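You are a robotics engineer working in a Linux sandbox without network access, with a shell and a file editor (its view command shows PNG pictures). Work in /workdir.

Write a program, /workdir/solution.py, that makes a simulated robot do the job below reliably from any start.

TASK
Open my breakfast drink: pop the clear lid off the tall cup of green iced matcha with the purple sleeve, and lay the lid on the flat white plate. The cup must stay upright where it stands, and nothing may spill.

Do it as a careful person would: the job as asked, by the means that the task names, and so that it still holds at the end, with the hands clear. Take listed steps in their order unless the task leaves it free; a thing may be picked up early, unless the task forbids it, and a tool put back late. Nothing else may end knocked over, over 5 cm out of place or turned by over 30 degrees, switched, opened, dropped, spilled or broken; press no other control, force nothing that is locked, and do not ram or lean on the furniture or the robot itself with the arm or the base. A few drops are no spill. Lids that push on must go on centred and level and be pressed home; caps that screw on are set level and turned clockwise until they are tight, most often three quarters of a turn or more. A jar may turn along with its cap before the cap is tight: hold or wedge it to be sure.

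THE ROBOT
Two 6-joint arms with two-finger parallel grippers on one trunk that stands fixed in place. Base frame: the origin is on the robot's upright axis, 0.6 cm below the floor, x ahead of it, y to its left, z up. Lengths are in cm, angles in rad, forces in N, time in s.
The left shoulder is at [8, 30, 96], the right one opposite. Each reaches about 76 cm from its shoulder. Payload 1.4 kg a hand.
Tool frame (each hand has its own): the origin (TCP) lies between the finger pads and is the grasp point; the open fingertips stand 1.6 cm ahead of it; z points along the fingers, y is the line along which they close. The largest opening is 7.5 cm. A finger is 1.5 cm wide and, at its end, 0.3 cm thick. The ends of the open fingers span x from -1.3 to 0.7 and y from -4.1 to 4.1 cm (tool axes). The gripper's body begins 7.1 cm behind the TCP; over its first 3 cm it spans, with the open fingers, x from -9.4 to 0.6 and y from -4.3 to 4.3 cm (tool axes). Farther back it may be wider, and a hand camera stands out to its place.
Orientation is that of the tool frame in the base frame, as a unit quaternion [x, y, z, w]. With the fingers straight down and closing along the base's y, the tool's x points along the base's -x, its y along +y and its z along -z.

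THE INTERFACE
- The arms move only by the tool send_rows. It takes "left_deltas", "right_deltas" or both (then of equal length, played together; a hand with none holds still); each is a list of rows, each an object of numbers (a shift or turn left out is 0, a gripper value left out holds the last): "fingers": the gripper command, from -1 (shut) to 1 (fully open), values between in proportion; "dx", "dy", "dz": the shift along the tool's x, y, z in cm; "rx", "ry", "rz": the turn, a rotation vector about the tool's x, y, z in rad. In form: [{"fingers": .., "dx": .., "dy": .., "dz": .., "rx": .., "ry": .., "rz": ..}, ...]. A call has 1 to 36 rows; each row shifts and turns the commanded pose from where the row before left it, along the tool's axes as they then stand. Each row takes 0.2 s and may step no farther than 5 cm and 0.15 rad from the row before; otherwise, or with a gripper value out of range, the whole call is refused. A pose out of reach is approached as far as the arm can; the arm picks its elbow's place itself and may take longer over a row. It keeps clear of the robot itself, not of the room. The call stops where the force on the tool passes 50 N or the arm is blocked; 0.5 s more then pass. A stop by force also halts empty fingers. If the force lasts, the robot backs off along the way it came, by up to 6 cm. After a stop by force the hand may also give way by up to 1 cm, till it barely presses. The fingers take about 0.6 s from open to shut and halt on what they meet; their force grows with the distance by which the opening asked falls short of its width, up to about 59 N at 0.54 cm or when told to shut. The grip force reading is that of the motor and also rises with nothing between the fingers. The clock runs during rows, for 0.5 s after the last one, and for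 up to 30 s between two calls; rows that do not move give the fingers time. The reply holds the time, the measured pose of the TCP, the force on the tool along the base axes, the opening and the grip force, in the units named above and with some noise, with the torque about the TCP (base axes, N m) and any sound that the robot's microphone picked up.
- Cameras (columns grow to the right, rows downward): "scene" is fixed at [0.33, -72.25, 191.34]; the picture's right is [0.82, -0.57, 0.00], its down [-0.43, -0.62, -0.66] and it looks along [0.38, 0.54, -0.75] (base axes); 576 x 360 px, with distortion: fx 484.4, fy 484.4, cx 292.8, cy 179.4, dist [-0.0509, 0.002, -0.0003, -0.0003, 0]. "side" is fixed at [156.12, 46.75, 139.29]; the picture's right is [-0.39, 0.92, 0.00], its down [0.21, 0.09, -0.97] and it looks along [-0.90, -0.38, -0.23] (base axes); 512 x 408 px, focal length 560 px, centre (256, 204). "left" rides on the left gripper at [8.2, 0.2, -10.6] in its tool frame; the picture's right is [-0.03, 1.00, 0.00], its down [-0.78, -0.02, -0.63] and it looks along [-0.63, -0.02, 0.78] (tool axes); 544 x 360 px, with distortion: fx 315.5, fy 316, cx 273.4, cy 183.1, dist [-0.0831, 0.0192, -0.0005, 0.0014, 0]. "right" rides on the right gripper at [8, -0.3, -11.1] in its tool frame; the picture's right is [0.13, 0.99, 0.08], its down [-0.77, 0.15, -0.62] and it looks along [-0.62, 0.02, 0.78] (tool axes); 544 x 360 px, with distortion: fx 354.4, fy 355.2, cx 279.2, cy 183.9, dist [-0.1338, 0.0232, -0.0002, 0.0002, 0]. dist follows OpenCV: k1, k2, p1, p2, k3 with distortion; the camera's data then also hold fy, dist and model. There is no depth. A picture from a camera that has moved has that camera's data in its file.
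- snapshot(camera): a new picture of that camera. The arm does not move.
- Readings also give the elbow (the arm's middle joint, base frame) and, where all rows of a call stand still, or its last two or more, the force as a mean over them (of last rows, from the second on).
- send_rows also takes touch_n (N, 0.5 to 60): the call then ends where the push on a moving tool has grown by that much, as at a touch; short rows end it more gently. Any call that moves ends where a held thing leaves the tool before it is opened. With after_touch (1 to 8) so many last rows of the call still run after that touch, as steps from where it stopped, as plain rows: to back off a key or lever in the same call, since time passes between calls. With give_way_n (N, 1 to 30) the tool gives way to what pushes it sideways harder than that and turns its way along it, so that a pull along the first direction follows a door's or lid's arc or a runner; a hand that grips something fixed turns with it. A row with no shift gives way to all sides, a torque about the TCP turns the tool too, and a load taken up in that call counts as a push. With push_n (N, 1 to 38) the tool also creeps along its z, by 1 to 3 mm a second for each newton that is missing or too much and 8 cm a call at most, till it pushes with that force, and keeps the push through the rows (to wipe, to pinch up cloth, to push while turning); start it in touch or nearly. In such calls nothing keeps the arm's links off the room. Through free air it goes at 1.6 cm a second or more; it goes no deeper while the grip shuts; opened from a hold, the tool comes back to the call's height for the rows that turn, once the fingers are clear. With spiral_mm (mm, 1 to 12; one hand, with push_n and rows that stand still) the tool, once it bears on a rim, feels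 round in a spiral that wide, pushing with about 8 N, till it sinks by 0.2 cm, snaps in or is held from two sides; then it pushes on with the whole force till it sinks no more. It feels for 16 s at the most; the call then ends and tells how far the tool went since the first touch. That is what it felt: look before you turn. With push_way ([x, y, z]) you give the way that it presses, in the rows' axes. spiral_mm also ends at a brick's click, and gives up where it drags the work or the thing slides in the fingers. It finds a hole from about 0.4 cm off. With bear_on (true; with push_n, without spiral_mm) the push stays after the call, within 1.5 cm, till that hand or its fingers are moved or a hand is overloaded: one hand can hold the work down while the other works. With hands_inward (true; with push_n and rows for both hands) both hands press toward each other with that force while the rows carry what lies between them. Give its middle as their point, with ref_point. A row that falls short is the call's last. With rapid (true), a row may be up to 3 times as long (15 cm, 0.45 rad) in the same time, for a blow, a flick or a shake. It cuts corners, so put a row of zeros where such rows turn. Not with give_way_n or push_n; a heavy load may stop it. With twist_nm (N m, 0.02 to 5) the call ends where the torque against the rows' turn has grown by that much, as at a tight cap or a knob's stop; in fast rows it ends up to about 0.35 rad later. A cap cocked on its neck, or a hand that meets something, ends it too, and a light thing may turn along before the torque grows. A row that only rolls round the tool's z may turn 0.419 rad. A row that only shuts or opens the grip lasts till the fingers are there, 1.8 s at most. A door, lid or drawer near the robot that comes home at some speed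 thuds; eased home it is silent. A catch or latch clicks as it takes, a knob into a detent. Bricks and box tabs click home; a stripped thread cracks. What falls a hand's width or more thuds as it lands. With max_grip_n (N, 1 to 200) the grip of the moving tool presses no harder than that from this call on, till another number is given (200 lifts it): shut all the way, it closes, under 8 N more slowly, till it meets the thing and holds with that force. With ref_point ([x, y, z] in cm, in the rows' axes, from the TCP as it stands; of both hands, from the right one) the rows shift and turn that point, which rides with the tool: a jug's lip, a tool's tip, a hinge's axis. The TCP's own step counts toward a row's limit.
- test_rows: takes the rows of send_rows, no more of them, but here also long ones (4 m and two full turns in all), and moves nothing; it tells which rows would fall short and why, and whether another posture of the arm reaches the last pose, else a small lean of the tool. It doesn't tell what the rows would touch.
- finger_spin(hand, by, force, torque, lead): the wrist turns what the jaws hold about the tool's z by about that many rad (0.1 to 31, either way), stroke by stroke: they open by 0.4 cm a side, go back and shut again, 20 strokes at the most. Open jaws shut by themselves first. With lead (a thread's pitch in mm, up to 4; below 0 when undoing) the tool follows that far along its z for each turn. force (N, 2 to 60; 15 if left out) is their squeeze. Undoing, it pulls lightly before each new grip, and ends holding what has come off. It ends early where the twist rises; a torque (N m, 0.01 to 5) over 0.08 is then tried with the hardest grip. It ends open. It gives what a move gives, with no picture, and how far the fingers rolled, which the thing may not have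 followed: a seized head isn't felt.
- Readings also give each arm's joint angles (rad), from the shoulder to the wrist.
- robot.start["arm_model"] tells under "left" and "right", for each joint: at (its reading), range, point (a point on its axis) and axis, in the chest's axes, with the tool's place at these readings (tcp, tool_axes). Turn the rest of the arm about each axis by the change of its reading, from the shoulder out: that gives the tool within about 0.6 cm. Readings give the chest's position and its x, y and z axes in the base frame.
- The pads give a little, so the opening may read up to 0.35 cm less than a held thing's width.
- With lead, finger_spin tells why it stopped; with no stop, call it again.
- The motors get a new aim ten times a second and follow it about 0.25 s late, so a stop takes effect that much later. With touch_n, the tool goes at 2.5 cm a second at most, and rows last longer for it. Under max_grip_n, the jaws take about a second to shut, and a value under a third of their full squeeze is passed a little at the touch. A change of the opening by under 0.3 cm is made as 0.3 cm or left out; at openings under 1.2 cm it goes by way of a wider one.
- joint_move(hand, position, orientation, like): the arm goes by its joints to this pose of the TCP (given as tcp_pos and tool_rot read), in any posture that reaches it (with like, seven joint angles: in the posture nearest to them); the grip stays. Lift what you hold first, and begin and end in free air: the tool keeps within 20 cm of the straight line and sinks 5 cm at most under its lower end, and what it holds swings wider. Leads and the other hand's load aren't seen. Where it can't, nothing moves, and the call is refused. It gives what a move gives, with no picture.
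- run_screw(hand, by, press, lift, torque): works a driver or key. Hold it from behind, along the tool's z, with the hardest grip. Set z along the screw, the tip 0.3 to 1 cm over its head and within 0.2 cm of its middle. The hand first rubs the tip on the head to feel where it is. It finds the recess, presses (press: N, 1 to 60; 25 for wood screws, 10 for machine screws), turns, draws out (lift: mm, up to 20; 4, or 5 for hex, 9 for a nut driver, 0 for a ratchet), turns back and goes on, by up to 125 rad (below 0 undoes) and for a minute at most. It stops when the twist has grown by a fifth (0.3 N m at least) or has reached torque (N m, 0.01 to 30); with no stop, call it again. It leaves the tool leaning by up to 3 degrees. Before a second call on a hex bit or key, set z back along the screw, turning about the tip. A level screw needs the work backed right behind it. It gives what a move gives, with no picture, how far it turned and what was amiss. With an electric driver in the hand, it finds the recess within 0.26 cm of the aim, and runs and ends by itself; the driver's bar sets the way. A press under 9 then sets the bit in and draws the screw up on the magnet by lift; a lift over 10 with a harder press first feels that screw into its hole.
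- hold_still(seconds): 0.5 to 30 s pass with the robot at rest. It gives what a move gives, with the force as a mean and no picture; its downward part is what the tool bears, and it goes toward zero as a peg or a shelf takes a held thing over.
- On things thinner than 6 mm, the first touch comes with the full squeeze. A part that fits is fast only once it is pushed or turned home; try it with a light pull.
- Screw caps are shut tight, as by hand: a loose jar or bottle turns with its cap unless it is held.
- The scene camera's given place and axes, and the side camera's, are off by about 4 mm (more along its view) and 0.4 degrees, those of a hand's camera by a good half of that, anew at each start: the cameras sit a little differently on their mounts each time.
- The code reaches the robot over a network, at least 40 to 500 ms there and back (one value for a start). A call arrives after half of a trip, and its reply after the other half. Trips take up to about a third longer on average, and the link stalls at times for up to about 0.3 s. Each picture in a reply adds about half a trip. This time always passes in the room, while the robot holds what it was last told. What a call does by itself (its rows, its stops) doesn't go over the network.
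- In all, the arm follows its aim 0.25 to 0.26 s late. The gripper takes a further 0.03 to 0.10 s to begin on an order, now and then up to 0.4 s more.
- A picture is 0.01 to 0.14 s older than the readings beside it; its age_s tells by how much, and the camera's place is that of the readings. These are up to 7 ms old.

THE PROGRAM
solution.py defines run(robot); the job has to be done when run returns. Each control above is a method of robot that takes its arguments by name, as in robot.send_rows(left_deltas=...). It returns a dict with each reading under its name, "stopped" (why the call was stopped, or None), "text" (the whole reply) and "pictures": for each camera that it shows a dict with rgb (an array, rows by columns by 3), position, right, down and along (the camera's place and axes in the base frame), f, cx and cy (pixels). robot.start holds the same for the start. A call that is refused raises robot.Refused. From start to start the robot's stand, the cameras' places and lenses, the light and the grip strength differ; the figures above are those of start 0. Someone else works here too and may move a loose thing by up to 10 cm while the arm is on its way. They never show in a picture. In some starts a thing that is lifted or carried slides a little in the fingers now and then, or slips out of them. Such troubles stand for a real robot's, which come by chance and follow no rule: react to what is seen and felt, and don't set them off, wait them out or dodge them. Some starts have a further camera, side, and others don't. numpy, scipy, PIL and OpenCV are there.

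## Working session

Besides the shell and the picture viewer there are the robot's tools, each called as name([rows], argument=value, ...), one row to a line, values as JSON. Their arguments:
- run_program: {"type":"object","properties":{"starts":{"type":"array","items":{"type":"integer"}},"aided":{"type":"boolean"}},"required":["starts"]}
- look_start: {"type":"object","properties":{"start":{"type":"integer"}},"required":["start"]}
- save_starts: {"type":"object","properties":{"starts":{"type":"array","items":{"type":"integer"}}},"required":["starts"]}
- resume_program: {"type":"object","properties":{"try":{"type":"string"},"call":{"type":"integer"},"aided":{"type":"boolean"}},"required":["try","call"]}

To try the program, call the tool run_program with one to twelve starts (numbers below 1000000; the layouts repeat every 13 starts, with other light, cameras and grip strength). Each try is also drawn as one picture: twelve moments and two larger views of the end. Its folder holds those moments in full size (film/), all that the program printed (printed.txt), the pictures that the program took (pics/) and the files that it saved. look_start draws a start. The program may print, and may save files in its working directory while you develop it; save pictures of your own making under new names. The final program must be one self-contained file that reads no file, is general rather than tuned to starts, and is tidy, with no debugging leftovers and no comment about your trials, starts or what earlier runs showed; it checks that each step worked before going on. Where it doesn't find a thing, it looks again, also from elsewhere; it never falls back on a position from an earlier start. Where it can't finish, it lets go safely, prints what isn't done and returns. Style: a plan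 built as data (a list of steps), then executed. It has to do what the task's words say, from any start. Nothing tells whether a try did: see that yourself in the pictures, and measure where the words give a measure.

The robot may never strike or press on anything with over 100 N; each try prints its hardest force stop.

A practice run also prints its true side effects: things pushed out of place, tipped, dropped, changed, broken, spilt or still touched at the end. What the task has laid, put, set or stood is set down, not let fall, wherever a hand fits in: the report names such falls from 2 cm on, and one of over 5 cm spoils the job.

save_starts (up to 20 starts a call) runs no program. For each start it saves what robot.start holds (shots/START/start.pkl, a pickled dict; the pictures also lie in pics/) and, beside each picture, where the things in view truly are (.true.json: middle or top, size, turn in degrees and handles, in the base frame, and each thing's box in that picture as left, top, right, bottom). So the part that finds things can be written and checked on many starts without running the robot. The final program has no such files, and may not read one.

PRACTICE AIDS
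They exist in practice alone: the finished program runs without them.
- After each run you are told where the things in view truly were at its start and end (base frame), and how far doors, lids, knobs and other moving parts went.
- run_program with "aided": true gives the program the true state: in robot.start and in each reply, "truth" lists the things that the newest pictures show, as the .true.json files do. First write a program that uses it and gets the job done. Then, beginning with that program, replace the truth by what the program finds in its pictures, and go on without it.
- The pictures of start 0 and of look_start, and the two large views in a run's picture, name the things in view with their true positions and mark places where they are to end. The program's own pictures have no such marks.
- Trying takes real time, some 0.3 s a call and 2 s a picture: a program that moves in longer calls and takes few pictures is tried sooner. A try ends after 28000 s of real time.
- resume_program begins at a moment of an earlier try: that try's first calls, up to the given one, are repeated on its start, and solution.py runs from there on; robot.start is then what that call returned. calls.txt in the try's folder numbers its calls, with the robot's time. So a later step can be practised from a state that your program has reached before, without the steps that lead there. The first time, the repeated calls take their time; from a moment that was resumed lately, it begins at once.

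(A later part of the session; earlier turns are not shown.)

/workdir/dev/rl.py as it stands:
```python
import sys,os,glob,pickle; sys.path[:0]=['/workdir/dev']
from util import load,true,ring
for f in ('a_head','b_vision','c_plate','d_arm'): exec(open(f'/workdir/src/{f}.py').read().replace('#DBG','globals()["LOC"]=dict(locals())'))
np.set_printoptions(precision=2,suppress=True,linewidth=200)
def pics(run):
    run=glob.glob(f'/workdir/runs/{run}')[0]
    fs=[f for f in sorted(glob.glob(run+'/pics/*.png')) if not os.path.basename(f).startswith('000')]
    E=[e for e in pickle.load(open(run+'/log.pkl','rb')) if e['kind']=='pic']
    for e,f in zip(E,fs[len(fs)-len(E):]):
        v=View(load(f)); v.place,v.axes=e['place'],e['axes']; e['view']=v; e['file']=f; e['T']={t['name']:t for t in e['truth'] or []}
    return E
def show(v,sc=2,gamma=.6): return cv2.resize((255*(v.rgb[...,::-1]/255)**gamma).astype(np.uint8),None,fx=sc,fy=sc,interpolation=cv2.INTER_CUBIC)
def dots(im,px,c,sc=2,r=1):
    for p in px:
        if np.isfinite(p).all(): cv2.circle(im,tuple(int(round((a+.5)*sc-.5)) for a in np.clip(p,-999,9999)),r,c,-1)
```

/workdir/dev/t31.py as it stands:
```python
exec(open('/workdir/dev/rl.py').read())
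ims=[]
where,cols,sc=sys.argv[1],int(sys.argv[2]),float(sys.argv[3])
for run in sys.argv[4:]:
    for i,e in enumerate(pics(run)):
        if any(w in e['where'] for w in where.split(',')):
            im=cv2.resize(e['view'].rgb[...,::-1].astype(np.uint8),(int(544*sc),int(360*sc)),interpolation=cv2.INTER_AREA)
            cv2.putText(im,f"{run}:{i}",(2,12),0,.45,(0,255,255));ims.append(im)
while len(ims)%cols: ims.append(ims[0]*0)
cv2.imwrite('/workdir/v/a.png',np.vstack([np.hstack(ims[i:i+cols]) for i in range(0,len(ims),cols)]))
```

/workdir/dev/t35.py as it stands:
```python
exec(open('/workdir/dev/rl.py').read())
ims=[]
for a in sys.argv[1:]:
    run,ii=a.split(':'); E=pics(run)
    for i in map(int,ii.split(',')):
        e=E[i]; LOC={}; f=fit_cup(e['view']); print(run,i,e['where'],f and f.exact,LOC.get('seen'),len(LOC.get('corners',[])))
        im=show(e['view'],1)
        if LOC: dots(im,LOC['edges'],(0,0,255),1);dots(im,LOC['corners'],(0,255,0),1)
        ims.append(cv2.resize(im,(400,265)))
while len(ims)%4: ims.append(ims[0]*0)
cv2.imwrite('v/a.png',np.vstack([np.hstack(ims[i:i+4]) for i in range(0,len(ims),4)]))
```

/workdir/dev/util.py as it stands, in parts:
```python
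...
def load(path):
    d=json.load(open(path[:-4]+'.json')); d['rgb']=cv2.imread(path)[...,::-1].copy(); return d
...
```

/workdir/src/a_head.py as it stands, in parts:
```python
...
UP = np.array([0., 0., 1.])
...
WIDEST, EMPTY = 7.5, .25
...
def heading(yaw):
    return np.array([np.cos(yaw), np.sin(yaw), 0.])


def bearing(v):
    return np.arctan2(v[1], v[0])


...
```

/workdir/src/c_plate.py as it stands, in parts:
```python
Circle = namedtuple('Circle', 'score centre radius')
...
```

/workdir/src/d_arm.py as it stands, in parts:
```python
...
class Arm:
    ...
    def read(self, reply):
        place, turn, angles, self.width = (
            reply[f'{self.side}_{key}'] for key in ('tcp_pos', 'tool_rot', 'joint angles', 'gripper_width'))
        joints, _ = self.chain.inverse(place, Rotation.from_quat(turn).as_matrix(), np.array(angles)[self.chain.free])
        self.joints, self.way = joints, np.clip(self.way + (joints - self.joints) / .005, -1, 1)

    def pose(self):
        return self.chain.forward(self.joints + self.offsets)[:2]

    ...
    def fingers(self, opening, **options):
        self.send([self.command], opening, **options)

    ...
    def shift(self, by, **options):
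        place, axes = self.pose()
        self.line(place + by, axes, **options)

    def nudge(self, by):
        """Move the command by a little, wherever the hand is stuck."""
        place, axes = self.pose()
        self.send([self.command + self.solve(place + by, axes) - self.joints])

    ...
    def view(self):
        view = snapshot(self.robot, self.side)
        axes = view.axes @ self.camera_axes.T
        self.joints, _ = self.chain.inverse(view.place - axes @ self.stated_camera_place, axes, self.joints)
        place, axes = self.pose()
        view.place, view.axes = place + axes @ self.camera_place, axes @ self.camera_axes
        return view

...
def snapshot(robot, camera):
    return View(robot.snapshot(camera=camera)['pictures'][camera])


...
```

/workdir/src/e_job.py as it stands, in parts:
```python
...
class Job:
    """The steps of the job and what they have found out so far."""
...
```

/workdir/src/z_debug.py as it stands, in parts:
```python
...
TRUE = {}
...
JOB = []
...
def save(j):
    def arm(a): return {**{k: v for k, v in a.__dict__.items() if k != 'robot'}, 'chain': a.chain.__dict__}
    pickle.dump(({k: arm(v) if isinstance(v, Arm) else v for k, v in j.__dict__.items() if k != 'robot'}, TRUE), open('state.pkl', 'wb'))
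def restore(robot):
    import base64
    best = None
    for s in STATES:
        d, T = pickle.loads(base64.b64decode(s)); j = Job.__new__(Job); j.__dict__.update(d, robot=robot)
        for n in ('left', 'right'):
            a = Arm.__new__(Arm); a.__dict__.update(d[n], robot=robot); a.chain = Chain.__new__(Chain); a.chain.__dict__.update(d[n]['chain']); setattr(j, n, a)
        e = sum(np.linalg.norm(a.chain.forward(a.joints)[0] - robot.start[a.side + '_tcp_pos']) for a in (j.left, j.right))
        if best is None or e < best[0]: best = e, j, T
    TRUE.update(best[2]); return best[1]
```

```bash
cd /workdir; grep -n "hold_cup" runs/024_start2011/dbg.txt | head -1; sed -n '/hold_cup/,$p' runs/024_start2011/dbg.txt | cut -c1-230
```

```text
39:54.7 r hold_cup p[ 53.74 -10.86 103.  ] e[0.01 0.19 0.49] pit19 F[3. 1. 3.] w7.51 g0.0 
54.7 r hold_cup p[ 53.74 -10.86 103.  ] e[0.01 0.19 0.49] pit19 F[3. 1. 3.] w7.51 g0.0 
  pic 11 right hold_cup/track_cup cup[62.1,-0.2,101.1]t0 lid[62.2,-0.2,109.1]t0 pl[52.1,24.5,94.4]t0
     cup [61.86 -1.05 93.63] lean[-0.4  0.2] True
57.8 r hold_cup p[ 56.    -8.31 101.33] e[-0.38 -0.23 -0.01] pit19 F[-2. -1. -1.] w7.51 g0.1 
  pic 12 right hold_cup/track_cup cup[62.1,-0.2,101.1]t0 lid[62.2,-0.2,109.1]t0 pl[52.1,24.5,94.4]t0
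     cup [61.73 -0.74 93.66] lean[-0.4  0.2] True
61.2 r hold_cup p[58.25 -5.14 99.75] e[-0.45 -0.28  0.06] pit19 F[-5. -3. -1.] w7.51 g0.1 
62.3 r hold_cup p[58.43 -5.07 99.78] e[-0.35 -0.27  0.15] pit19 F[-5. -2. -1.] w7.51 g0.1 
63.5 r hold_cup p[58.48 -4.99 99.79] e[-0.23 -0.2   0.24] pit19 F[-2. -1.  0.] w7.51 g0.1 
  pic 13 right hold_cup/track_cup cup[62.1,-0.2,101.1]t0 lid[62.2,-0.2,109.1]t0 pl[52.1,24.5,94.4]t0
     cup [61.71 -0.71 93.68] lean[-0.4  0.2] True
65.8 r hold_cup p[59.05 -4.12 99.62] e[-0.2  -0.24  0.37] pit19 F[-8. -3. -1.] w7.51 g0.0 
67.1 r hold_cup p[59.23 -4.07 99.6 ] e[-0.09 -0.27  0.29] pit19 F[-5. -2.  0.] w7.51 g0.0 
68.3 r hold_cup p[59.21 -4.02 99.61] e[-0.04 -0.27  0.22] pit19 F[-4. -2. -1.] w7.51 g0.1 
70.4 r hold_cup p[60.02 -2.69 99.78] e[-0.07 -0.17  0.43] pit20 F[-9. -6. -2.] w7.51 g0.1 
71.7 r hold_cup p[60.1  -2.67 99.76] e[-0.09 -0.09  0.47] pit20 F[-5. -2. -0.] w7.51 g0.1 
73.5 r hold_cup p[60.13 -2.69 99.75] e[-0.07 -0.11  0.46] pit20 F[-5. -2. -0.] w7.21 g5.7 
NOTE B2.59 c7.30 w7.21
75.0 r hold_cup p[60.17 -2.75 99.79] e[-0.03 -0.17  0.5 ] pit20 F[4. 0. 3.] w6.83 g53.4 
77.8 l pinch_rim p[ 49.13  11.41 112.59] e[-0.06  0.17  0.49] pit11 F[ 0. -1.  3.] w0.0 g40.9 
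  pic 14 left pinch_rim/track_cup cup[62.1,-0.1,101.1]t0 lid[62.1,-0.1,109.1]t0 pl[52.1,24.5,94.4]t0
     cup [62.   -1.02 93.43] lean[ 0.7 -1.1] True
80.3 l pinch_rim p[ 53.88   6.81 109.01] e[-0.21  0.    0.52] pit-0 F[-0.  2.  2.] w0.0 g41.2 
81.8 l pinch_rim p[ 55.59   4.59 108.55] e[-0.3   0.08  0.41] pit-0 F[-4.  3. -0.] w0.0 g40.6 
  pic 15 left pinch_rim/track_cup cup[62.1,-0.1,101.1]t0 lid[62.1,-0.1,109.1]t0 pl[52.1,24.5,94.4]t0
     cup [61.89 -0.77 93.54] lean[ 0.6 -1.1] True
84.2 l pinch_rim p[ 55.48   3.73 108.27] e[-0.22  0.23  0.27] pit1 F[-4.  3. -0.] w4.01 g0.0 
85.4 l pinch_rim p[ 55.39   3.5  108.3 ] e[-0.31  0.11  0.05] pit1 F[-2.  3.  0.] w4.01 g0.0 
86.6 l pinch_rim p[ 55.49   3.56 108.4 ] e[-0.28  0.1  -0.09] pit0 F[-2.  1. -0.] w4.01 g0.1 
88.2 l pinch_rim p[ 56.17   3.14 108.92] e[-0.33  0.15  0.35] pit-0 F[-3.  2.  0.] w4.01 g0.1 
89.3 l pinch_rim p[ 56.33   3.03 108.88] e[-0.29  0.12  0.32] pit-0 F[-5.  3. -1.] w4.01 g0.1 
91.7 l pinch_rim p[ 56.48   3.12 108.85] e[-0.14  0.21  0.29] pit-0 F[-2.  1. -0.] w0.65 g46.0 
NOTE [5.26 w0.65]
93.1 l pinch_rim p[ 56.49   3.1  108.8 ] e[-0.14  0.19  0.24] pit-0 F[-2.  0.  0.] w3.03 g0.1 
95.0 l pinch_rim p[ 56.52   3.11 108.87] e[-0.11  0.2   0.31] pit-1 F[-2.  2.  1.] w0.65 g50.9 
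NOTE [5.17 w0.65]
96.4 l pinch_rim p[ 56.51   3.09 108.87] e[-0.12  0.18  0.31] pit-1 F[-2.  1. -0.] w3.03 g0.0 
97.5 l pinch_rim p[ 56.49   3.05 108.81] e[-0.2   0.18  0.25] pit-0 F[-2.  2.  0.] w3.03 g0.2 
98.7 l pinch_rim p[ 56.48   3.02 108.81] e[-0.27  0.2   0.25] pit-1 F[-4.  2. -0.] w3.03 g0.0 
99.9 l pinch_rim p[ 56.6    3.02 108.86] e[-0.21  0.23  0.3 ] pit-0 F[-3.  2.  0.] w3.03 g0.1 
101.7 l pinch_rim p[ 56.61   2.98 108.95] e[-0.19  0.2   0.39] pit-1 F[-3.  3. -0.] w0.65 g44.4 
NOTE [5.04 w0.65]
103.1 l pop_lid p[ 56.63   3.01 108.97] e[-0.14  0.21 -0.9 ] pit-1 F[-5.  2. -1.] w0.65 g43.9 
103.1 r pop_lid p[60.2  -2.74 99.76] e[ 0.21 -0.03  1.31] pit20 F[ 1. -1.  2.] w6.73 g47.1 
104.4 l pop_lid p[ 56.64   3.03 109.05] e[-0.07  0.19 -2.12] pit-1 F[-4.  2. -1.] w0.65 g43.7 
104.4 r pop_lid p[60.21 -2.78 99.67] e[0.44 0.08 2.04] pit20 F[-4. -2.  2.] w6.73 g46.9 
105.8 l pop_lid p[ 56.62   3.   109.1 ] e[ 0.02  0.1  -3.38] pit-1 F[-7.  3. -2.] w0.65 g43.5 
105.8 r pop_lid p[60.19 -2.75 99.63] e[0.65 0.26 2.82] pit20 F[-1. -1.  3.] w6.73 g47.0 
107.2 l pop_lid p[ 56.65   3.09 109.19] e[ 0.18  0.11 -4.59] pit-1 F[-3.  2. -5.] w0.65 g43.2 
107.2 r pop_lid p[60.19 -2.81 99.6 ] e[0.9  0.35 3.6 ] pit20 F[-2. -1.  3.] w6.73 g46.9 
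108.6 l pop_lid p[ 56.62   3.09 109.25] e[ 0.33  0.   -5.82] pit-1 F[ 0. -0. -5.] w0.65 g43.1 
108.6 r pop_lid p[60.18 -2.84 99.57] e[1.16 0.48 4.37] pit20 F[-1.  1.  5.] w6.73 g47.4 
110.0 l pop_lid p[ 56.59   3.05 109.3 ] e[ 0.5  -0.17 -7.06] pit-1 F[-2.  2. -5.] w0.65 g43.4 
110.0 r pop_lid p[60.18 -2.82 99.51] e[1.44 0.67 5.1 ] pit20 F[-5. -2.  4.] w6.73 g46.6 
111.4 l pop_lid p[ 56.6    3.09 109.37] e[ 0.76 -0.27 -8.27] pit-1 F[ 0. -0. -6.] w0.65 g43.2 
111.4 r pop_lid p[60.25 -2.94 99.49] e[1.8  0.71 5.86] pit20 F[0. 1. 8.] w6.73 g46.3 
112.8 l pop_lid p[ 56.6    3.08 109.41] e[ 1.04 -0.45 -9.5 ] pit-1 F[-4.  4. -8.] w0.65 g43.1 
112.8 r pop_lid p[60.18 -2.84 99.46] e[2.04 0.99 6.61] pit20 F[ 0. -1.  8.] w6.73 g46.4 
114.1 l pop_lid p[ 55.35   3.91 119.4 ] e[ 0.1   0.19 -0.77] pit-18 F[-1.  0.  0.] w0.65 g43.2 ['heard: pop']
114.1 r pop_lid p[60.13 -2.85 99.31] e[2.31 1.16 7.21] pit20 F[-3. -1.  9.] w6.73 g46.5 ['heard: pop']
NOTE pull 9 True 10.5 0.65 6.73
116.7 r pop_lid p[60.17 -2.74 99.69] e[-0.02 -0.16  0.41] pit20 F[-5. -2. -1.] w6.73 g45.7 
117.9 l carry_lid p[ 55.21   3.75 119.57] e[-0.09  0.13 -0.15] pit-19 F[-2.  2.  1.] w0.65 g42.6 
123.2 l carry_lid/look_at_plate p[ 40.51  32.44 116.03] e[ 0.09 -0.1   0.06] pit23 F[ 3. -4.  3.] w0.65 g43.2 
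  pic 16 left carry_lid/look_at_plate cup[62.3,0.0,101.1]t1 lid[46.7,33.6,113.8]t25 pl[52.1,24.5,94.4]t0
     fit_plate Circle(score=np.float32(0.7142903), centre=array([52.03, 24.56, 93.4 ]), radius=np.float64(10.0))
126.7 l carry_lid p[ 46.79  25.36 107.01] e[-0.07  0.2   0.29] pit12 F[-1. -0.  2.] w0.65 g43.0 
  pic 17 left carry_lid cup[62.3,0.0,101.1]t1 lid[53.6,25.0,106.0]t14 pl[52.1,24.5,94.4]t0
     fit_plate Circle(score=np.float32(0.39274237), centre=array([52.03, 23.81, 93.4 ]), radius=np.float64(10.0))
130.8 l lay_lid p[45.75 25.3  98.15] e[-0.04  0.05  0.16] pit17 F[ 3.  0. -2.] w0.65 g42.6 
132.2 l lay_lid p[45.74 25.24 97.99] e[-0.05 -0.01  0.  ] pit17 F[ 1. -0. -0.] w1.53 g0.0 
135.0 l lay_lid p[45.76 25.39 97.23] e[-0.23 -0.01 -0.05] pit46 F[-6.  0. -3.] w1.53 g0.1 
136.1 l lay_lid/let_go p[45.76 25.39 97.24] e[-0.23 -0.01 -0.04] pit46 F[-4.  1. -1.] w1.53 g0.0 
138.7 l lay_lid/let_go p[42.89 25.59 99.69] e[ 0.04 -0.08 -0.64] pit47 F[-0.  1. -3.] w1.53 g0.1 
140.9 l lay_lid/let_go p[ 37.99  26.3  106.81] e[ 0.24  0.02 -0.47] pit46 F[ 1.  2. -5.] w1.53 g0.1 
142.1 r let_go p[60.13 -2.73 99.68] e[-0.06 -0.15  0.39] pit20 F[-5. -2. -0.] w7.51 g0.0 
144.3 r let_go p[58.41 -4.85 98.78] e[ 0.04  0.32 -0.48] pit20 F[6. 3. 1.] w7.51 g0.2 
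146.4 r let_go p[ 55.27  -8.82 105.56] e[ 0.22  0.25 -0.51] pit21 F[ 3.  1. -1.] w7.51 g0.1 
148.1 r check_cup p[ 55.2   -8.88 105.44] e[ 0.15  0.19 -0.63] pit21 F[4. 1. 1.] w0.0 g42.1 
149.8 r check_cup p[ 51.02 -11.24 110.04] e[ 0.02 -0.17 -0.06] pit40 F[-0.  0. -1.] w0.0 g42.4 
  pic 18 right check_cup cup[61.5,4.2,101.1]t0 lid[52.1,24.6,94.9]t0 pl[52.1,24.5,94.4]t0
     cup [60.63  3.02 93.87] lean[-0.2 -0. ] True
152.8 l check_lid/look_at_plate p[ 40.48  32.34 115.47] e[ 0.07 -0.2  -0.51] pit24 F[-2.  1. -3.] w1.53 g0.0 
  pic 19 left check_lid/look_at_plate cup[61.5,4.2,101.1]t0 lid[52.1,24.6,94.9]t0 pl[52.1,24.5,94.4]t0
     fit_plate Circle(score=np.float32(0.70341593), centre=array([52.03, 24.56, 93.4 ]), radius=np.float64(10.0))
     fit_lid Circle(score=np.float32(0.85343504), centre=array([52.03, 24.56, 93.4 ]), radius=np.float64(4.75))
```

```bash
cd /workdir; grep -E "pic|cup" runs/024_start2008/dbg.txt | grep -vE "^[0-9]" | head -40 | cut -c1-150; python3 dev/t35.py 024_start2008:8,9,10,11,12,13,14,15
```

```text
  pic 0 left raise_arms cup[60.0,-8.0,98.8]t0 lid[60.0,-8.0,106.6]t0 pl[50.9,16.3,92.3]t0
  pic 1 left raise_arms cup[60.0,-8.0,98.8]t0 lid[60.0,-8.0,106.6]t0 pl[50.9,16.3,92.3]t0
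  pic 2 right raise_arms cup[60.0,-8.0,98.8]t0 lid[60.0,-8.0,106.6]t0 pl[50.9,16.3,92.3]t0
  pic 3 right raise_arms cup[60.0,-8.0,98.8]t0 lid[60.0,-8.0,106.6]t0 pl[50.9,16.3,92.3]t0
     cup [ 61.25 -10.11  88.81] lean[ 0. -0.] False
  pic 4 left sight_from_left/sight_cup cup[60.0,-8.0,98.8]t0 lid[60.0,-8.0,106.6]t0 pl[50.9,16.3,92.3]t0
     cup [59.88 -8.52 93.06] lean[-0.7  2.4] True
  pic 5 left sight_from_left/sight_cup cup[60.0,-8.0,98.8]t0 lid[60.0,-8.0,106.6]t0 pl[50.9,16.3,92.3]t0
     cup [59.57 -7.88 91.52] lean[ 0.1 -0.1] True
  pic 6 left sight_from_left/sight_cup cup[60.0,-8.0,98.8]t0 lid[60.0,-8.0,106.6]t0 pl[50.9,16.3,92.3]t0
     cup [59.64 -7.95 91.69] lean[-0.1  0.1] True
  pic 7 left find_plate/look_at_plate cup[60.0,-8.0,98.8]t0 lid[60.0,-8.0,106.6]t0 pl[50.9,16.3,92.3]t0
  pic 8 right sight_from_right/sight_cup cup[60.0,-8.0,98.8]t0 lid[60.0,-8.0,106.6]t0 pl[50.9,16.3,92.3]t0
     cup None
  pic 9 right sight_from_right/sight_cup cup[60.0,-8.0,98.8]t0 lid[60.0,-8.0,106.6]t0 pl[50.9,16.3,92.3]t0
     cup [60.59 -8.37 88.78] lean[0. 0.] False
  pic 10 right sight_from_right/sight_cup cup[60.0,-8.0,98.8]t0 lid[60.0,-8.0,106.6]t0 pl[50.9,16.3,92.3]t0
     cup [60.65 -8.68 89.57] lean[2.3 1.6] True
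  pic 11 right sight_from_right/sight_cup cup[60.0,-8.0,98.8]t0 lid[60.0,-8.0,106.6]t0 pl[50.9,16.3,92.3]t0
     cup [62.3  -8.65 91.  ] lean[0. 0.] False
  pic 12 right sight_from_right/sight_cup cup[60.0,-8.0,98.8]t0 lid[60.0,-8.0,106.6]t0 pl[50.9,16.3,92.3]t0
     cup [62.71 -8.7  90.68] lean[0. 0.] False
  pic 13 right sight_from_right/sight_cup cup[60.0,-8.0,98.8]t0 lid[60.0,-8.0,106.6]t0 pl[50.9,16.3,92.3]t0
     cup [61.96 -8.45 91.17] lean[0. 0.] False
  pic 14 left find_cup cup[60.0,-8.0,98.8]t0 lid[60.0,-8.0,106.6]t0 pl[50.9,16.3,92.3]t0
     cup None
  pic 15 left find_cup cup[60.0,-8.0,98.8]t0 lid[60.0,-8.0,106.6]t0 pl[50.9,16.3,92.3]t0
     cup [59.64 -7.58 91.17] lean[ 0. -0.] False
  pic 16 left sight_from_left/sight_cup cup[60.0,-8.0,98.8]t0 lid[60.0,-8.0,106.6]t0 pl[50.9,16.3,92.3]t0
     cup [59.71 -7.82 91.46] lean[ 0.3 -0.2] True
  pic 17 left sight_from_left/sight_cup cup[60.0,-8.0,98.8]t0 lid[60.0,-8.0,106.6]t0 pl[50.9,16.3,92.3]t0
     cup [59.73 -8.04 91.74] lean[-0.2 -0. ] True
  pic 18 left sight_from_left/sight_cup cup[60.0,-8.0,98.8]t0 lid[60.0,-8.0,106.6]t0 pl[50.9,16.3,92.3]t0
     cup [59.54 -8.24 91.84] lean[-0.1  0.2] True
  pic 19 left find_plate/look_at_plate cup[60.0,-8.0,98.8]t0 lid[60.0,-8.0,106.6]t0 pl[50.9,16.3,92.3]t0
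  pic 20 right sight_from_right/sight_cup cup[60.0,-8.0,98.8]t0 lid[60.0,-8.0,106.6]t0 pl[50.9,16.3,92.3]t0
     cup [61.57 -8.43 91.41] lean[-0.3  0.4] True
  pic 21 right sight_from_right/sight_cup cup[60.0,-8.0,98.8]t0 lid[60.0,-8.0,106.6]t0 pl[50.9,16.3,92.3]t0
     cup [62.06 -8.42 91.04] lean[0. 0.] False
  pic 22 right sight_from_right/sight_cup cup[60.0,-8.0,98.8]t0 lid[60.0,-8.0,106.6]t0 pl[50.9,16.3,92.3]t0
024_start2008 8 sight_from_right/sight_cup None [0.12 0.75 0.83 0.67] 0
024_start2008 9 sight_from_right/sight_cup False [1.   0.75 0.5  0.71] 0
024_start2008 10 sight_from_right/sight_cup True [0.96 0.79 0.83 0.17] 12
024_start2008 11 sight_from_right/sight_cup False [0.96 0.79 0.88 0.33] 0
024_start2008 12 sight_from_right/sight_cup False [0.92 0.79 0.83 0.62] 0
024_start2008 13 sight_from_right/sight_cup False [0.96 0.75 0.88 0.62] 0
024_start2008 14 find_cup None [0.   0.46 0.62 0.83] 0
024_start2008 15 find_cup False [0.96 0.83 0.83 0.83] 0
```

View /workdir/v/a.png

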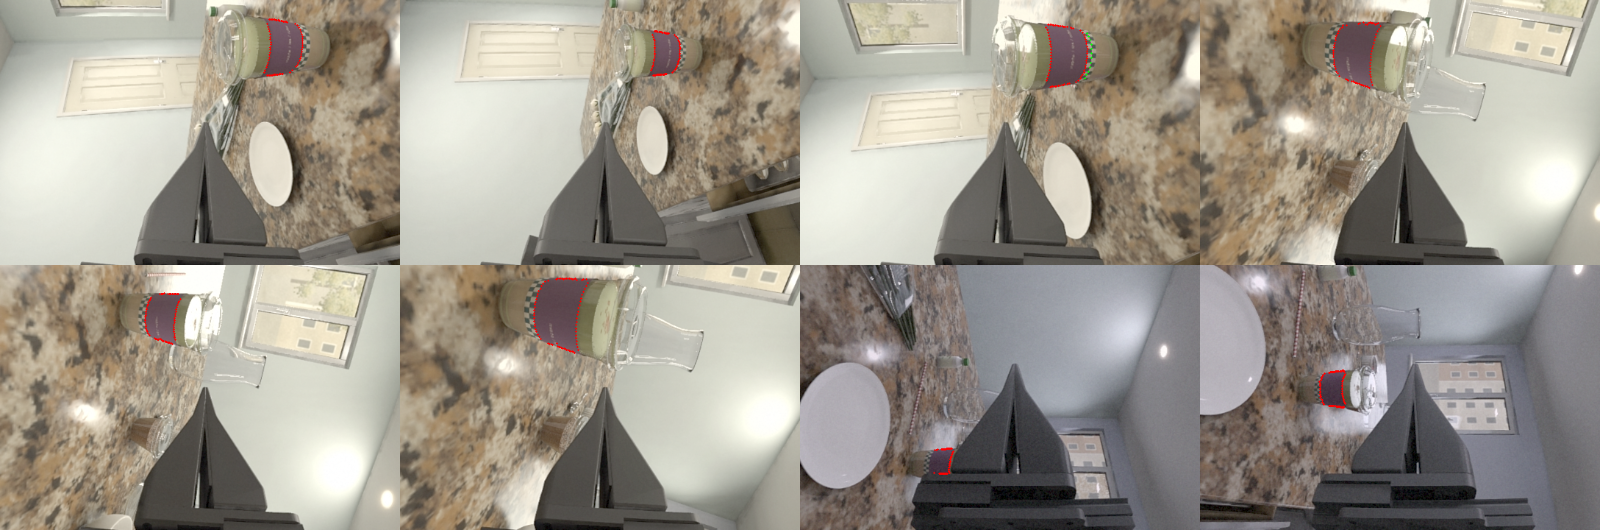

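View /workdir/runs/024_start2011/film.png

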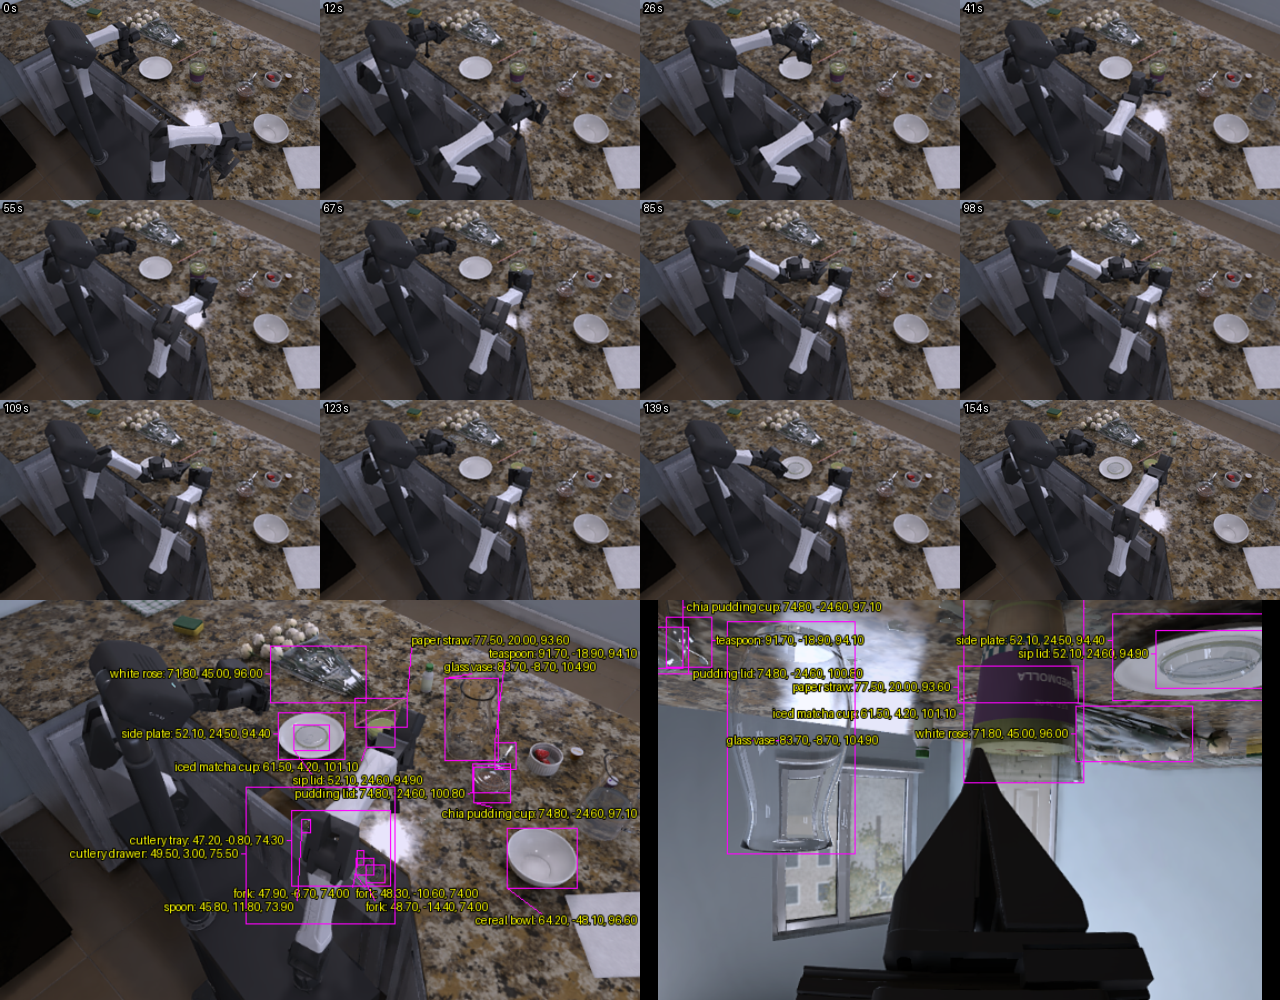

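```bash
cd /workdir/src; cat x_fault.py | head -40; cat > x_rel.py <<'EOF'

_let = Job.let_go
def _lg(self, arm):
    if arm is not self.right or arm not in self.at_work: return _let(self, arm)
    save(self)
    back = -heading(bearing(arm.pose()[1][:, 2]))
    arm.view()
    arm.fingers(WIDEST); arm.view()
    for _ in range(5):
        arm.nudge(.6 * back); arm.view(); snapshot(arm.robot, 'scene')
    for _ in range(4):
        arm.nudge(1 * back + 1.4 * UP); arm.view()
    self.at_work.remove(arm)
Job.let_go = _lg
EOF
./mk "e_job.py x_rel.py"
```

```text
def run(robot):
    j = Job(robot); plan = make_plan(j); y = TRUE['iced matcha cup']['centre'][1]
    def once(name, f):
        i = [s.name for s in plan].index(name); a = plan[i].action; todo = [f]
        def act():
            while todo: todo.pop()()
            a()
        plan[i] = plan[i]._replace(action=act)
    def cup(arm, *d): return lambda: setattr(arm, 'cup', arm.cup + np.r_[d, 0])
    def plate(*d): return lambda: setattr(j, 'plate', j.plate._replace(centre=j.plate.centre + np.r_[d, 0]))
    if y == -17.7: j.overviews = []; once('carry the lid over the plate', plate(0, 10))
    if y == -3.3: once('hold the cup', cup(j.right, -5, 5)); once('carry the lid over the plate', plate(-7, -7))
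    if y == -21.2: once('sight the cup from the left', cup(j.left, -7, -7)); once('pinch the rim', cup(j.left, -3, -3)); once('carry the lid over the plate', plate(10, 0))
    execute(plan, j)
```

run_program(starts=[2011], aided=true)

```text
start 2011: the program crashed; ended at 152 s after 89 calls; force stops 0; side effects: drink is still touched; picture: runs/025_start2011/film.png
truly, at the start (base frame, cm): iced matcha cup middle [62.1, -0.2, 101.1], turned 96.0 degrees; side plate middle [52.1, 24.5, 94.4], turned 96.0 degrees; spoon middle [45.8, 11.8, 73.9], turned -174.0 degrees; spoon middle [46.4, 6.4, 73.9], turned -174.0 degrees; cereal bowl middle [64.2, -48.1, 96.6], turned 74.0 degrees; cutlery drawer middle [49.5, 3.0, 75.5], slid to 6.71 (shut 0.0, open 39.0); spoon middle [47.0, 1.1, 73.9], turned -174.0 degrees; sip lid middle [62.2, -0.2, 109.1], turned 96.0 degrees
truly, at the end (base frame, cm): iced matcha cup middle [62.3, -0.1, 101.1], turned 94.0 degrees; sip lid middle [52.7, 24.6, 94.9], turned 125.0 degrees; side plate middle [52.1, 24.5, 94.4], turned 96.0 degrees; glass vase middle [83.7, -8.7, 104.9], turned 43.0 degrees; pudding lid middle [74.8, -24.6, 100.8], turned 111.0 degrees; chia pudding cup middle [74.8, -24.6, 97.1], turned 111.0 degrees; cutlery drawer middle [49.5, 3.0, 75.5], slid to 6.71 (shut 0.0, open 39.0); paper straw middle [77.5, 20.0, 93.6], turned 177.0 degrees; cutlery tray middle [47.2, -0.8, 74.3], turned 96.0 degrees; fork middle [48.3, -10.6, 74.0], turned -173.0 degrees; fork middle [48.7, -14.4, 74.0], turned -173.0 degrees; spoon middle [46.4, 6.4, 73.9], turned -174.0 degrees; teaspoon middle [91.7, -18.9, 94.1], turned -164.0 degrees; spoon middle [45.8, 11.8, 73.9], turned -174.0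 degrees; flower food bottle middle [97.2, 18.5, 98.1], turned 99.0 degrees; green cap middle [97.2, 18.5, 102.6], turned 99.0 degrees
truly, parts that move: cutlery drawer slides from 0 (shut) to 390 (open) mm: 67.1 at the start, 67.1 to 67.1 on the way, 67.1 at the end
size 1.028 res 1.8; p0.73 p0.70 size 1.024 res 0.6; gap [-0.13 -0.37  0.22]; B2.60 c7.30 w7.14; [5.32 w0.61]; [5.19 w0.65]; [5.01 w0.65]; pull 8 True 8.6 0.65 6.66; p0.70 p0.39 Traceback (most recent call last):
  File "<frozen runpy>", line 203, in _run_module_as_main
  File "<frozen runpy>", line 88, in _run_code
  File "solution.py", line 817, in run
    execute(make_plan(job), job)
    ~~~~~~~^^^^^^^^^^^^^^^^^^^^^
  File "solution.py", line 803, in execute
    step.action()
    ~~~~~~~~~~~^^
  File "solution.py", line 822, in _lg
    save(self)
    ~~~~^^^^^^
  File "solution.py", line 885, in save
    pickle.dump(({k: arm(v) if isinstance(v, Arm) else v for k, v in j.__dict__.items() if k != 'robot'}, TRUE), open('state.pkl', 'wb'))
    ~~~~~~~~~~~^^^^^^^^^^^^^^^^^^^^^^^^^^^^^^^^^^^^^^^^^^^^^^^^^^^^^^^^^^^^^^^^^^^^^^^^^^^^^^^^^^^^^^^^^^^^^^^^^^^^^^^^^^^^^^^^^^^^^^^^^^
_pickle.PicklingError: Can't pickle <class '<run_path>.View'>: import of module '<run_path>' failed
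```

```bash
cd /workdir/src; python3 - <<'EOF'
s=open('z_debug.py').read()
s=s.replace("""    pickle.dump(({k: arm(v) if isinstance(v, Arm) else v for k, v in j.__dict__.items() if k != 'robot'}, TRUE), open('state.pkl', 'wb'))""",
"""    d = {k: arm(v) if isinstance(v, Arm) else v for k, v in j.__dict__.items() if k != 'robot'}
    d.update(overviews=[], at_work=[a.side for a in j.at_work], plate=j.plate and tuple(j.plate))
    pickle.dump((d, TRUE), open('state.pkl', 'wb'))""")
s=s.replace("""        e = sum(np.linalg.norm(a.chain""","""        j.at_work = {getattr(j, n) for n in j.at_work}; j.plate = j.plate and Circle(*j.plate)
        e = sum(np.linalg.norm(a.chain""")
s=s.replace("TRUE.update(best[2]); return best[1]","TRUE.update(best[2]); JOB.append(best[1]); return best[1]")
open('z_debug.py','w').write(s)
EOF
./mk "e_job.py x_rel.py"
```

```text
(no output)
```

run_program(starts=[2011], aided=true)

```text
start 2011: the program ran to its end; ended at 162 s after 104 calls; force stops 0; side effects: none; picture: runs/026_start2011/film.png
truly, at the start (base frame, cm): iced matcha cup middle [62.1, -0.2, 101.1], turned 96.0 degrees; side plate middle [52.1, 24.5, 94.4], turned 96.0 degrees; spoon middle [45.8, 11.8, 73.9], turned -174.0 degrees; spoon middle [46.4, 6.4, 73.9], turned -174.0 degrees; cereal bowl middle [64.2, -48.1, 96.6], turned 74.0 degrees; cutlery drawer middle [49.5, 3.0, 75.5], slid to 6.71 (shut 0.0, open 39.0); spoon middle [47.0, 1.1, 73.9], turned -174.0 degrees; sip lid middle [62.2, -0.2, 109.1], turned 96.0 degrees
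truly, at the end (base frame, cm): iced matcha cup middle [62.2, -0.1, 101.1], turned 94.0 degrees; sip lid middle [52.6, 24.3, 94.9], turned 124.0 degrees; side plate middle [52.1, 24.5, 94.4], turned 97.0 degrees; pudding lid middle [74.8, -24.6, 100.8], turned 111.0 degrees; chia pudding cup middle [74.8, -24.6, 97.1], turned 111.0 degrees; glass vase middle [83.7, -8.7, 104.9], turned 43.0 degrees; fork middle [48.3, -10.6, 74.0], turned -173.0 degrees; fork middle [48.7, -14.4, 74.0], turned -173.0 degrees; cutlery drawer middle [49.5, 3.0, 75.5], slid to 6.71 (shut 0.0, open 39.0); cutlery tray middle [47.2, -0.8, 74.3], turned 96.0 degrees; cereal bowl middle [64.2, -48.1, 96.6], turned 74.0 degrees; teaspoon middle [91.7, -18.9, 94.1], turned -164.0 degrees; white rose middle [71.8, 45.0, 96.0], turned 73.0 degrees; spoon middle [45.8, 11.8, 73.9], turned -174.0 degrees; paper straw middle [77.5, 20.0, 93.6], turned 177.0 degrees; clear flower sleeve middle [77.6, 47.4, 95.6], its own corners [[84.7, 35.3, 94.2], [88.6, 61.7, 97.6], [63.6, 58.6, 96.9], [73.7, 33.8, 94.4]], 88% lying open
truly, parts that move: cutlery drawer slides from 0 (shut) to 390 (open) mm: 67.1 at the start, 67.1 to 67.1 on the way, 67.1 at the end
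size 1.030 res 1.3; p0.73 p0.71 size 1.025 res 0.7; gap [-0.06 -0.68  0.27]; B2.62 c7.30 w7.21; [5.28 w0.68]; pull 10 True 12.1 0.61 6.77; p0.72 p0.40 p0.73 l0.81 Done: the lid lies on the plate and the cup stands upright.
```

```bash
cd /workdir; sed -n '/lay_lid\/let_go/,$p' runs/026_start2011/dbg.txt | cut -c1-200; tail -34 runs/026_start2011/calls.txt | head -8; python3 dev/t31.py let_go 4 .7 026_start2011
```

```text
71 126.6 s send_rows
72 129.2 s send_rows
73 131.3 s send_rows
74 131.8 s snapshot
75 133.4 s send_rows
76 133.9 s snapshot
77 135.3 s send_rows
78 135.8 s snapshotTraceback (most recent call last):
  File "/workdir/dev/t31.py", line 10, in <module>
    cv2.imwrite('/workdir/v/a.png',np.vstack([np.hstack(ims[i:i+cols]) for i in range(0,len(ims),cols)]))
                                   ~~~~~~~~~^^^^^^^^^^^^^^^^^^^^^^^^^^^^^^^^^^^^^^^^^^^^^^^^^^^^^^^^^^^^
    return _nx.concatenate(arrs, 0, dtype=dtype, casting=casting)
           ~~~~~~~~~~~~~~~^^^^^^^^^^^^^^^^^^^^^^^^^^^^^^^^^^^^^^^
ValueError: need at least one array to concatenate
```

```bash
cd /workdir; sed -n '/lay_lid/,$p' runs/026_start2011/dbg.txt | cut -c1-200; python3 dev/t31.py _lg 4 .7 026_start2011
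```

```text
120.9 l lay_lid p[46.32 25.4  98.11] e[0.15 0.02 0.17] pit16 F[ 2.  0. -3.] w0.61 g44.8 
122.2 l lay_lid p[46.32 25.39 98.1 ] e[0.15 0.01 0.16] pit16 F[ 3. -0. -1.] w1.5 g0.0 
125.4 l lay_lid p[45.71 25.64 96.98] e[-0.06 -0.08 -0.07] pit46 F[-4.  0. -1.] w1.5 g0.1 
126.6 l lay_lid/_lg/let_go p[45.71 25.64 96.98] e[-0.06 -0.08 -0.07] pit46 F[-3.  1. -1.] w1.5 g0.1 
129.2 l lay_lid/_lg/let_go p[42.73 26.03 99.66] e[ 0.12  0.01 -0.42] pit47 F[ 2. -0. -1.] w1.5 g0.0 
131.3 l lay_lid/_lg/let_go p[ 37.74  26.56 106.45] e[ 0.19 -0.08 -0.58] pit47 F[ 2. -1. -2.] w1.5 g0.1 
  pic 19 right _lg cup[62.3,-0.1,101.1]t0 lid[52.6,24.3,94.9]t0 pl[52.1,24.5,94.4]t0
133.4 r _lg p[60.22 -2.76 99.71] e[ 0.05 -0.22  0.51] pit19 F[-2. -1.  0.] w7.51 g0.1 
  pic 20 right _lg cup[62.2,-0.1,101.1]t0 lid[52.6,24.3,94.9]t0 pl[52.1,24.5,94.4]t0
135.3 r _lg p[59.97 -3.04 98.88] e[ 0.17 -0.03 -0.33] pit20 F[6. 2. 2.] w7.51 g0.0 
  pic 21 right _lg cup[62.2,-0.1,101.1]t0 lid[52.6,24.3,94.9]t0 pl[52.1,24.5,94.4]t0
  pic 22 scene _lg cup[62.2,-0.1,101.1]t0 lid[52.6,24.3,94.9]t0 pl[52.1,24.5,94.4]t0
137.8 r _lg p[59.62 -3.31 98.96] e[ 0.19  0.17 -0.25] pit20 F[5. 3. 1.] w7.51 g0.0 
  pic 23 right _lg cup[62.2,-0.1,101.1]t0 lid[52.6,24.3,94.9]t0 pl[52.1,24.5,94.4]t0
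  pic 24 scene _lg cup[62.2,-0.1,101.1]t0 lid[52.6,24.3,94.9]t0 pl[52.1,24.5,94.4]t0
140.4 r _lg p[59.23 -3.75 98.94] e[ 0.17  0.2  -0.26] pit20 F[7. 3. 1.] w7.51 g0.1 
  pic 25 right _lg cup[62.2,-0.1,101.1]t0 lid[52.6,24.3,94.9]t0 pl[52.1,24.5,94.4]t0
  pic 26 scene _lg cup[62.2,-0.1,101.1]t0 lid[52.6,24.3,94.9]t0 pl[52.1,24.5,94.4]t0
142.9 r _lg p[58.83 -4.27 98.91] e[ 0.16  0.15 -0.29] pit20 F[8. 4. 2.] w7.51 g0.1 
  pic 27 right _lg cup[62.2,-0.1,101.1]t0 lid[52.6,24.3,94.9]t0 pl[52.1,24.5,94.4]t0
  pic 28 scene _lg cup[62.2,-0.1,101.1]t0 lid[52.6,24.3,94.9]t0 pl[52.1,24.5,94.4]t0
145.4 r _lg p[58.41 -4.71 98.91] e[ 0.11  0.18 -0.28] pit20 F[7. 3. 2.] w7.51 g0.0 
  pic 29 right _lg cup[62.2,-0.1,101.1]t0 lid[52.6,24.3,94.9]t0 pl[52.1,24.5,94.4]t0
  pic 30 scene _lg cup[62.2,-0.1,101.1]t0 lid[52.6,24.3,94.9]t0 pl[52.1,24.5,94.4]t0
148.0 r _lg p[ 57.93  -5.48 100.19] e[ 0.26  0.19 -0.39] pit20 F[ 8.  3. -0.] w7.51 g0.1 
  pic 31 right _lg cup[62.2,-0.1,101.1]t0 lid[52.6,24.3,94.9]t0 pl[52.1,24.5,94.4]t0
149.8 r _lg p[ 57.33  -6.32 101.73] e[ 0.3   0.13 -0.24] pit20 F[ 4.  2. -0.] w7.51 g0.0 
  pic 32 right _lg cup[62.2,-0.1,101.1]t0 lid[52.6,24.3,94.9]t0 pl[52.1,24.5,94.4]t0
151.8 r _lg p[ 56.65  -7.05 103.09] e[ 0.26  0.19 -0.27] pit20 F[5. 2. 0.] w7.51 g0.1 
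  pic 33 right _lg cup[62.2,-0.1,101.1]t0 lid[52.6,24.3,94.9]t0 pl[52.1,24.5,94.4]t0
153.6 r _lg p[ 56.04  -7.87 104.36] e[ 0.28  0.14 -0.39] pit20 F[7. 3. 0.] w7.51 g0.2 
  pic 34 right _lg cup[62.2,-0.1,101.1]t0 lid[52.6,24.3,94.9]t0 pl[52.1,24.5,94.4]t0
155.9 r check_cup p[ 55.93  -7.89 104.33] e[ 0.18  0.13 -0.42] pit20 F[ 3.  2. -0.] w0.0 g39.1 
157.9 r check_cup p[ 51.35 -11.28 109.3 ] e[ 0.19 -0.12 -0.8 ] pit41 F[ 6. -0.  1.] w0.0 g39.4 
  pic 35 right check_cup cup[62.2,-0.1,101.1]t0 lid[52.6,24.3,94.9]t0 pl[52.1,24.5,94.4]t0
     cup [61.41 -1.1  93.93] lean[-0.2  0. ] True
161.0 l check_lid/look_at_plate p[ 40.75  32.5  115.18] e[ 0.11 -0.23 -0.61] pit24 F[ 2. -1.  2.] w1.5 g0.1 
  pic 36 left check_lid/look_at_plate cup[62.2,-0.1,101.1]t0 lid[52.6,24.3,94.9]t0 pl[52.1,24.5,94.4]t0
     fit_plate Circle(score=np.float32(0.73042434), centre=array([52.31, 24.82, 93.22]), radius=np.float64(10.25))
     fit_lid Circle(score=np.float32(0.80892783), centre=array([53.06, 24.57, 93.22]), radius=np.float64(5.0))
```

View /workdir/v/a.png

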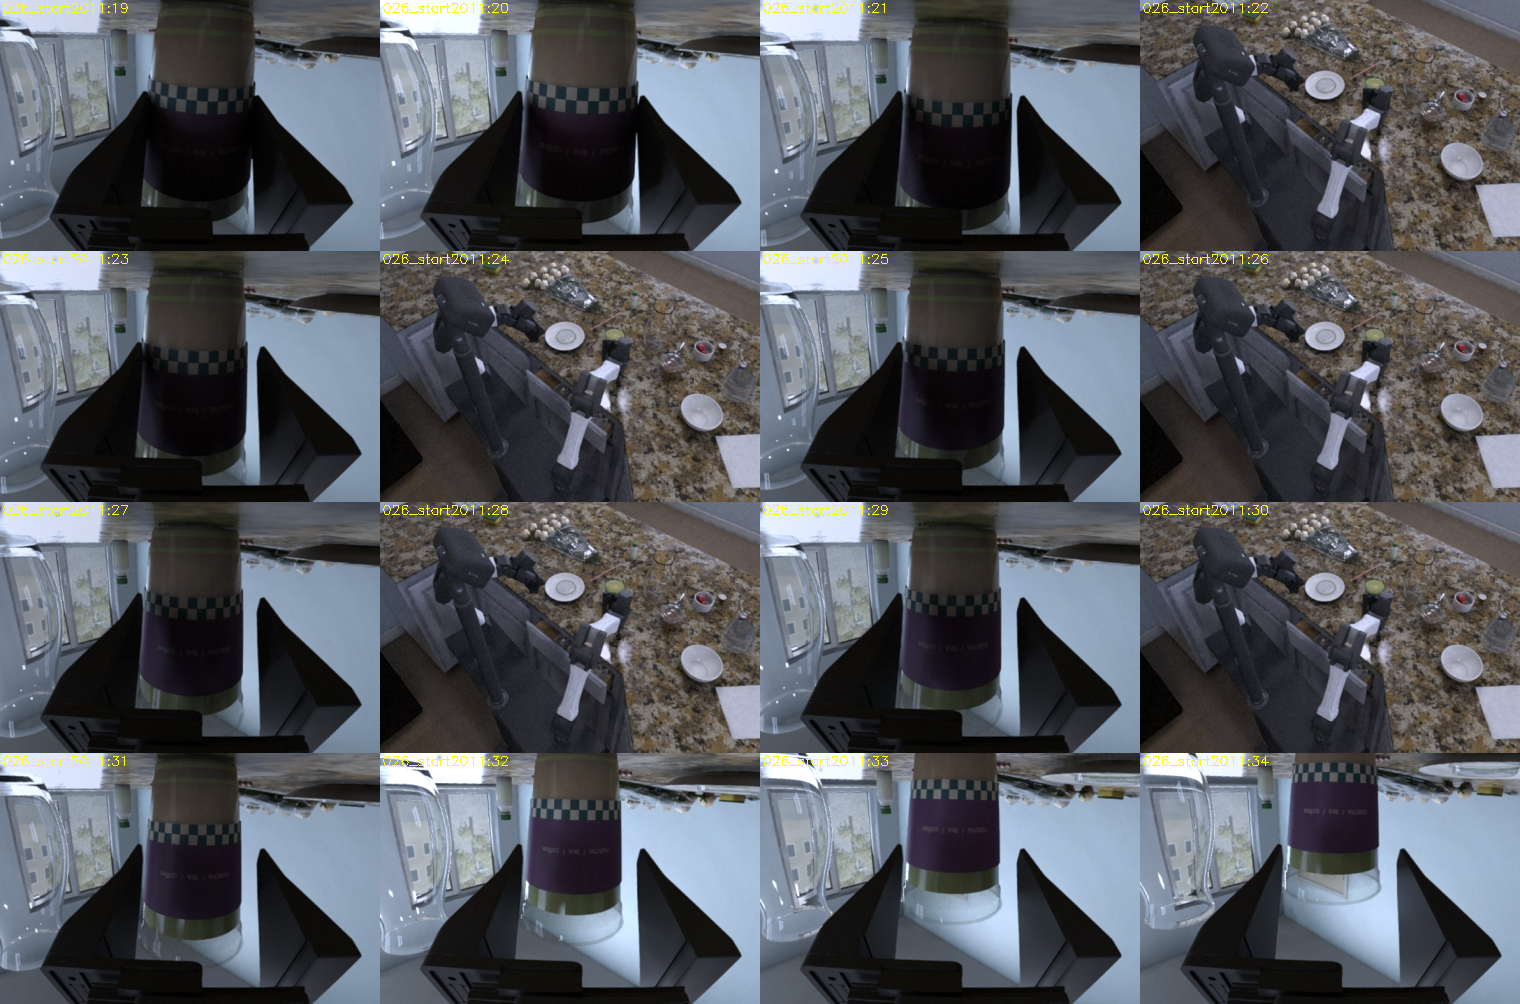

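```bash
cd /workdir; tail -12 runs/024_start2011/calls.txt; cat > dev/mkstate.py <<'EOF'
# mkstate.py template_run target_run time : state at the moment of the given robot time
import pickle,sys
tmpl,run,t=sys.argv[1],sys.argv[2],float(sys.argv[3])
d,T=pickle.load(open(f'/workdir/runs/{tmpl}/state.pkl','rb'))
for e in pickle.load(open(f'/workdir/runs/{run}/log.pkl','rb')):
    if e['kind']=='move':
        if e['r']['time']>t+.06: break
        a=d[e['side']]; a['way']=__import__('numpy').clip(a['way']+(e['q']-a['joints'])/.005,-1,1); a.update(joints=e['q'],command=e['cq'],width=e['r'][e['side']+'_gripper_width'])
    elif 'offs' in e: d[e['cam']].update(offsets=e['offs'],cup=e['cup'],camera_place=e['cp'])
pickle.dump((d,T),open(f'/workdir/runs/{run}/state.pkl','wb'))
EOF
python3 dev/mkstate.py 026_start2011 024_start2011 140.9
cd src; cat > x_rel2.py <<'EOF'

def run(robot):
    j = restore(robot); arm = j.right
    back = -heading(bearing(arm.pose()[1][:, 2]))
    arm.fingers(WIDEST); arm.view()
    arm.shift(3 * back, step=.6); arm.view(); arm.view(); arm.view()
    arm.shift(5 * back + 7 * UP, step=1.5); arm.view()
    print(open('dbg.txt').read())
EOF
./mk "e_job.py x_rel2.py" 024_start2011
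```

```text
77 135.0 s send_rows
78 136.1 s send_rows
79 138.7 s send_rows
80 140.9 s send_rows
81 142.1 s send_rows
82 144.3 s send_rows
83 146.4 s send_rows
84 148.1 s send_rows
85 149.8 s send_rows
86 150.2 s snapshot
87 152.8 s send_rows
88 153.3 s snapshot
```

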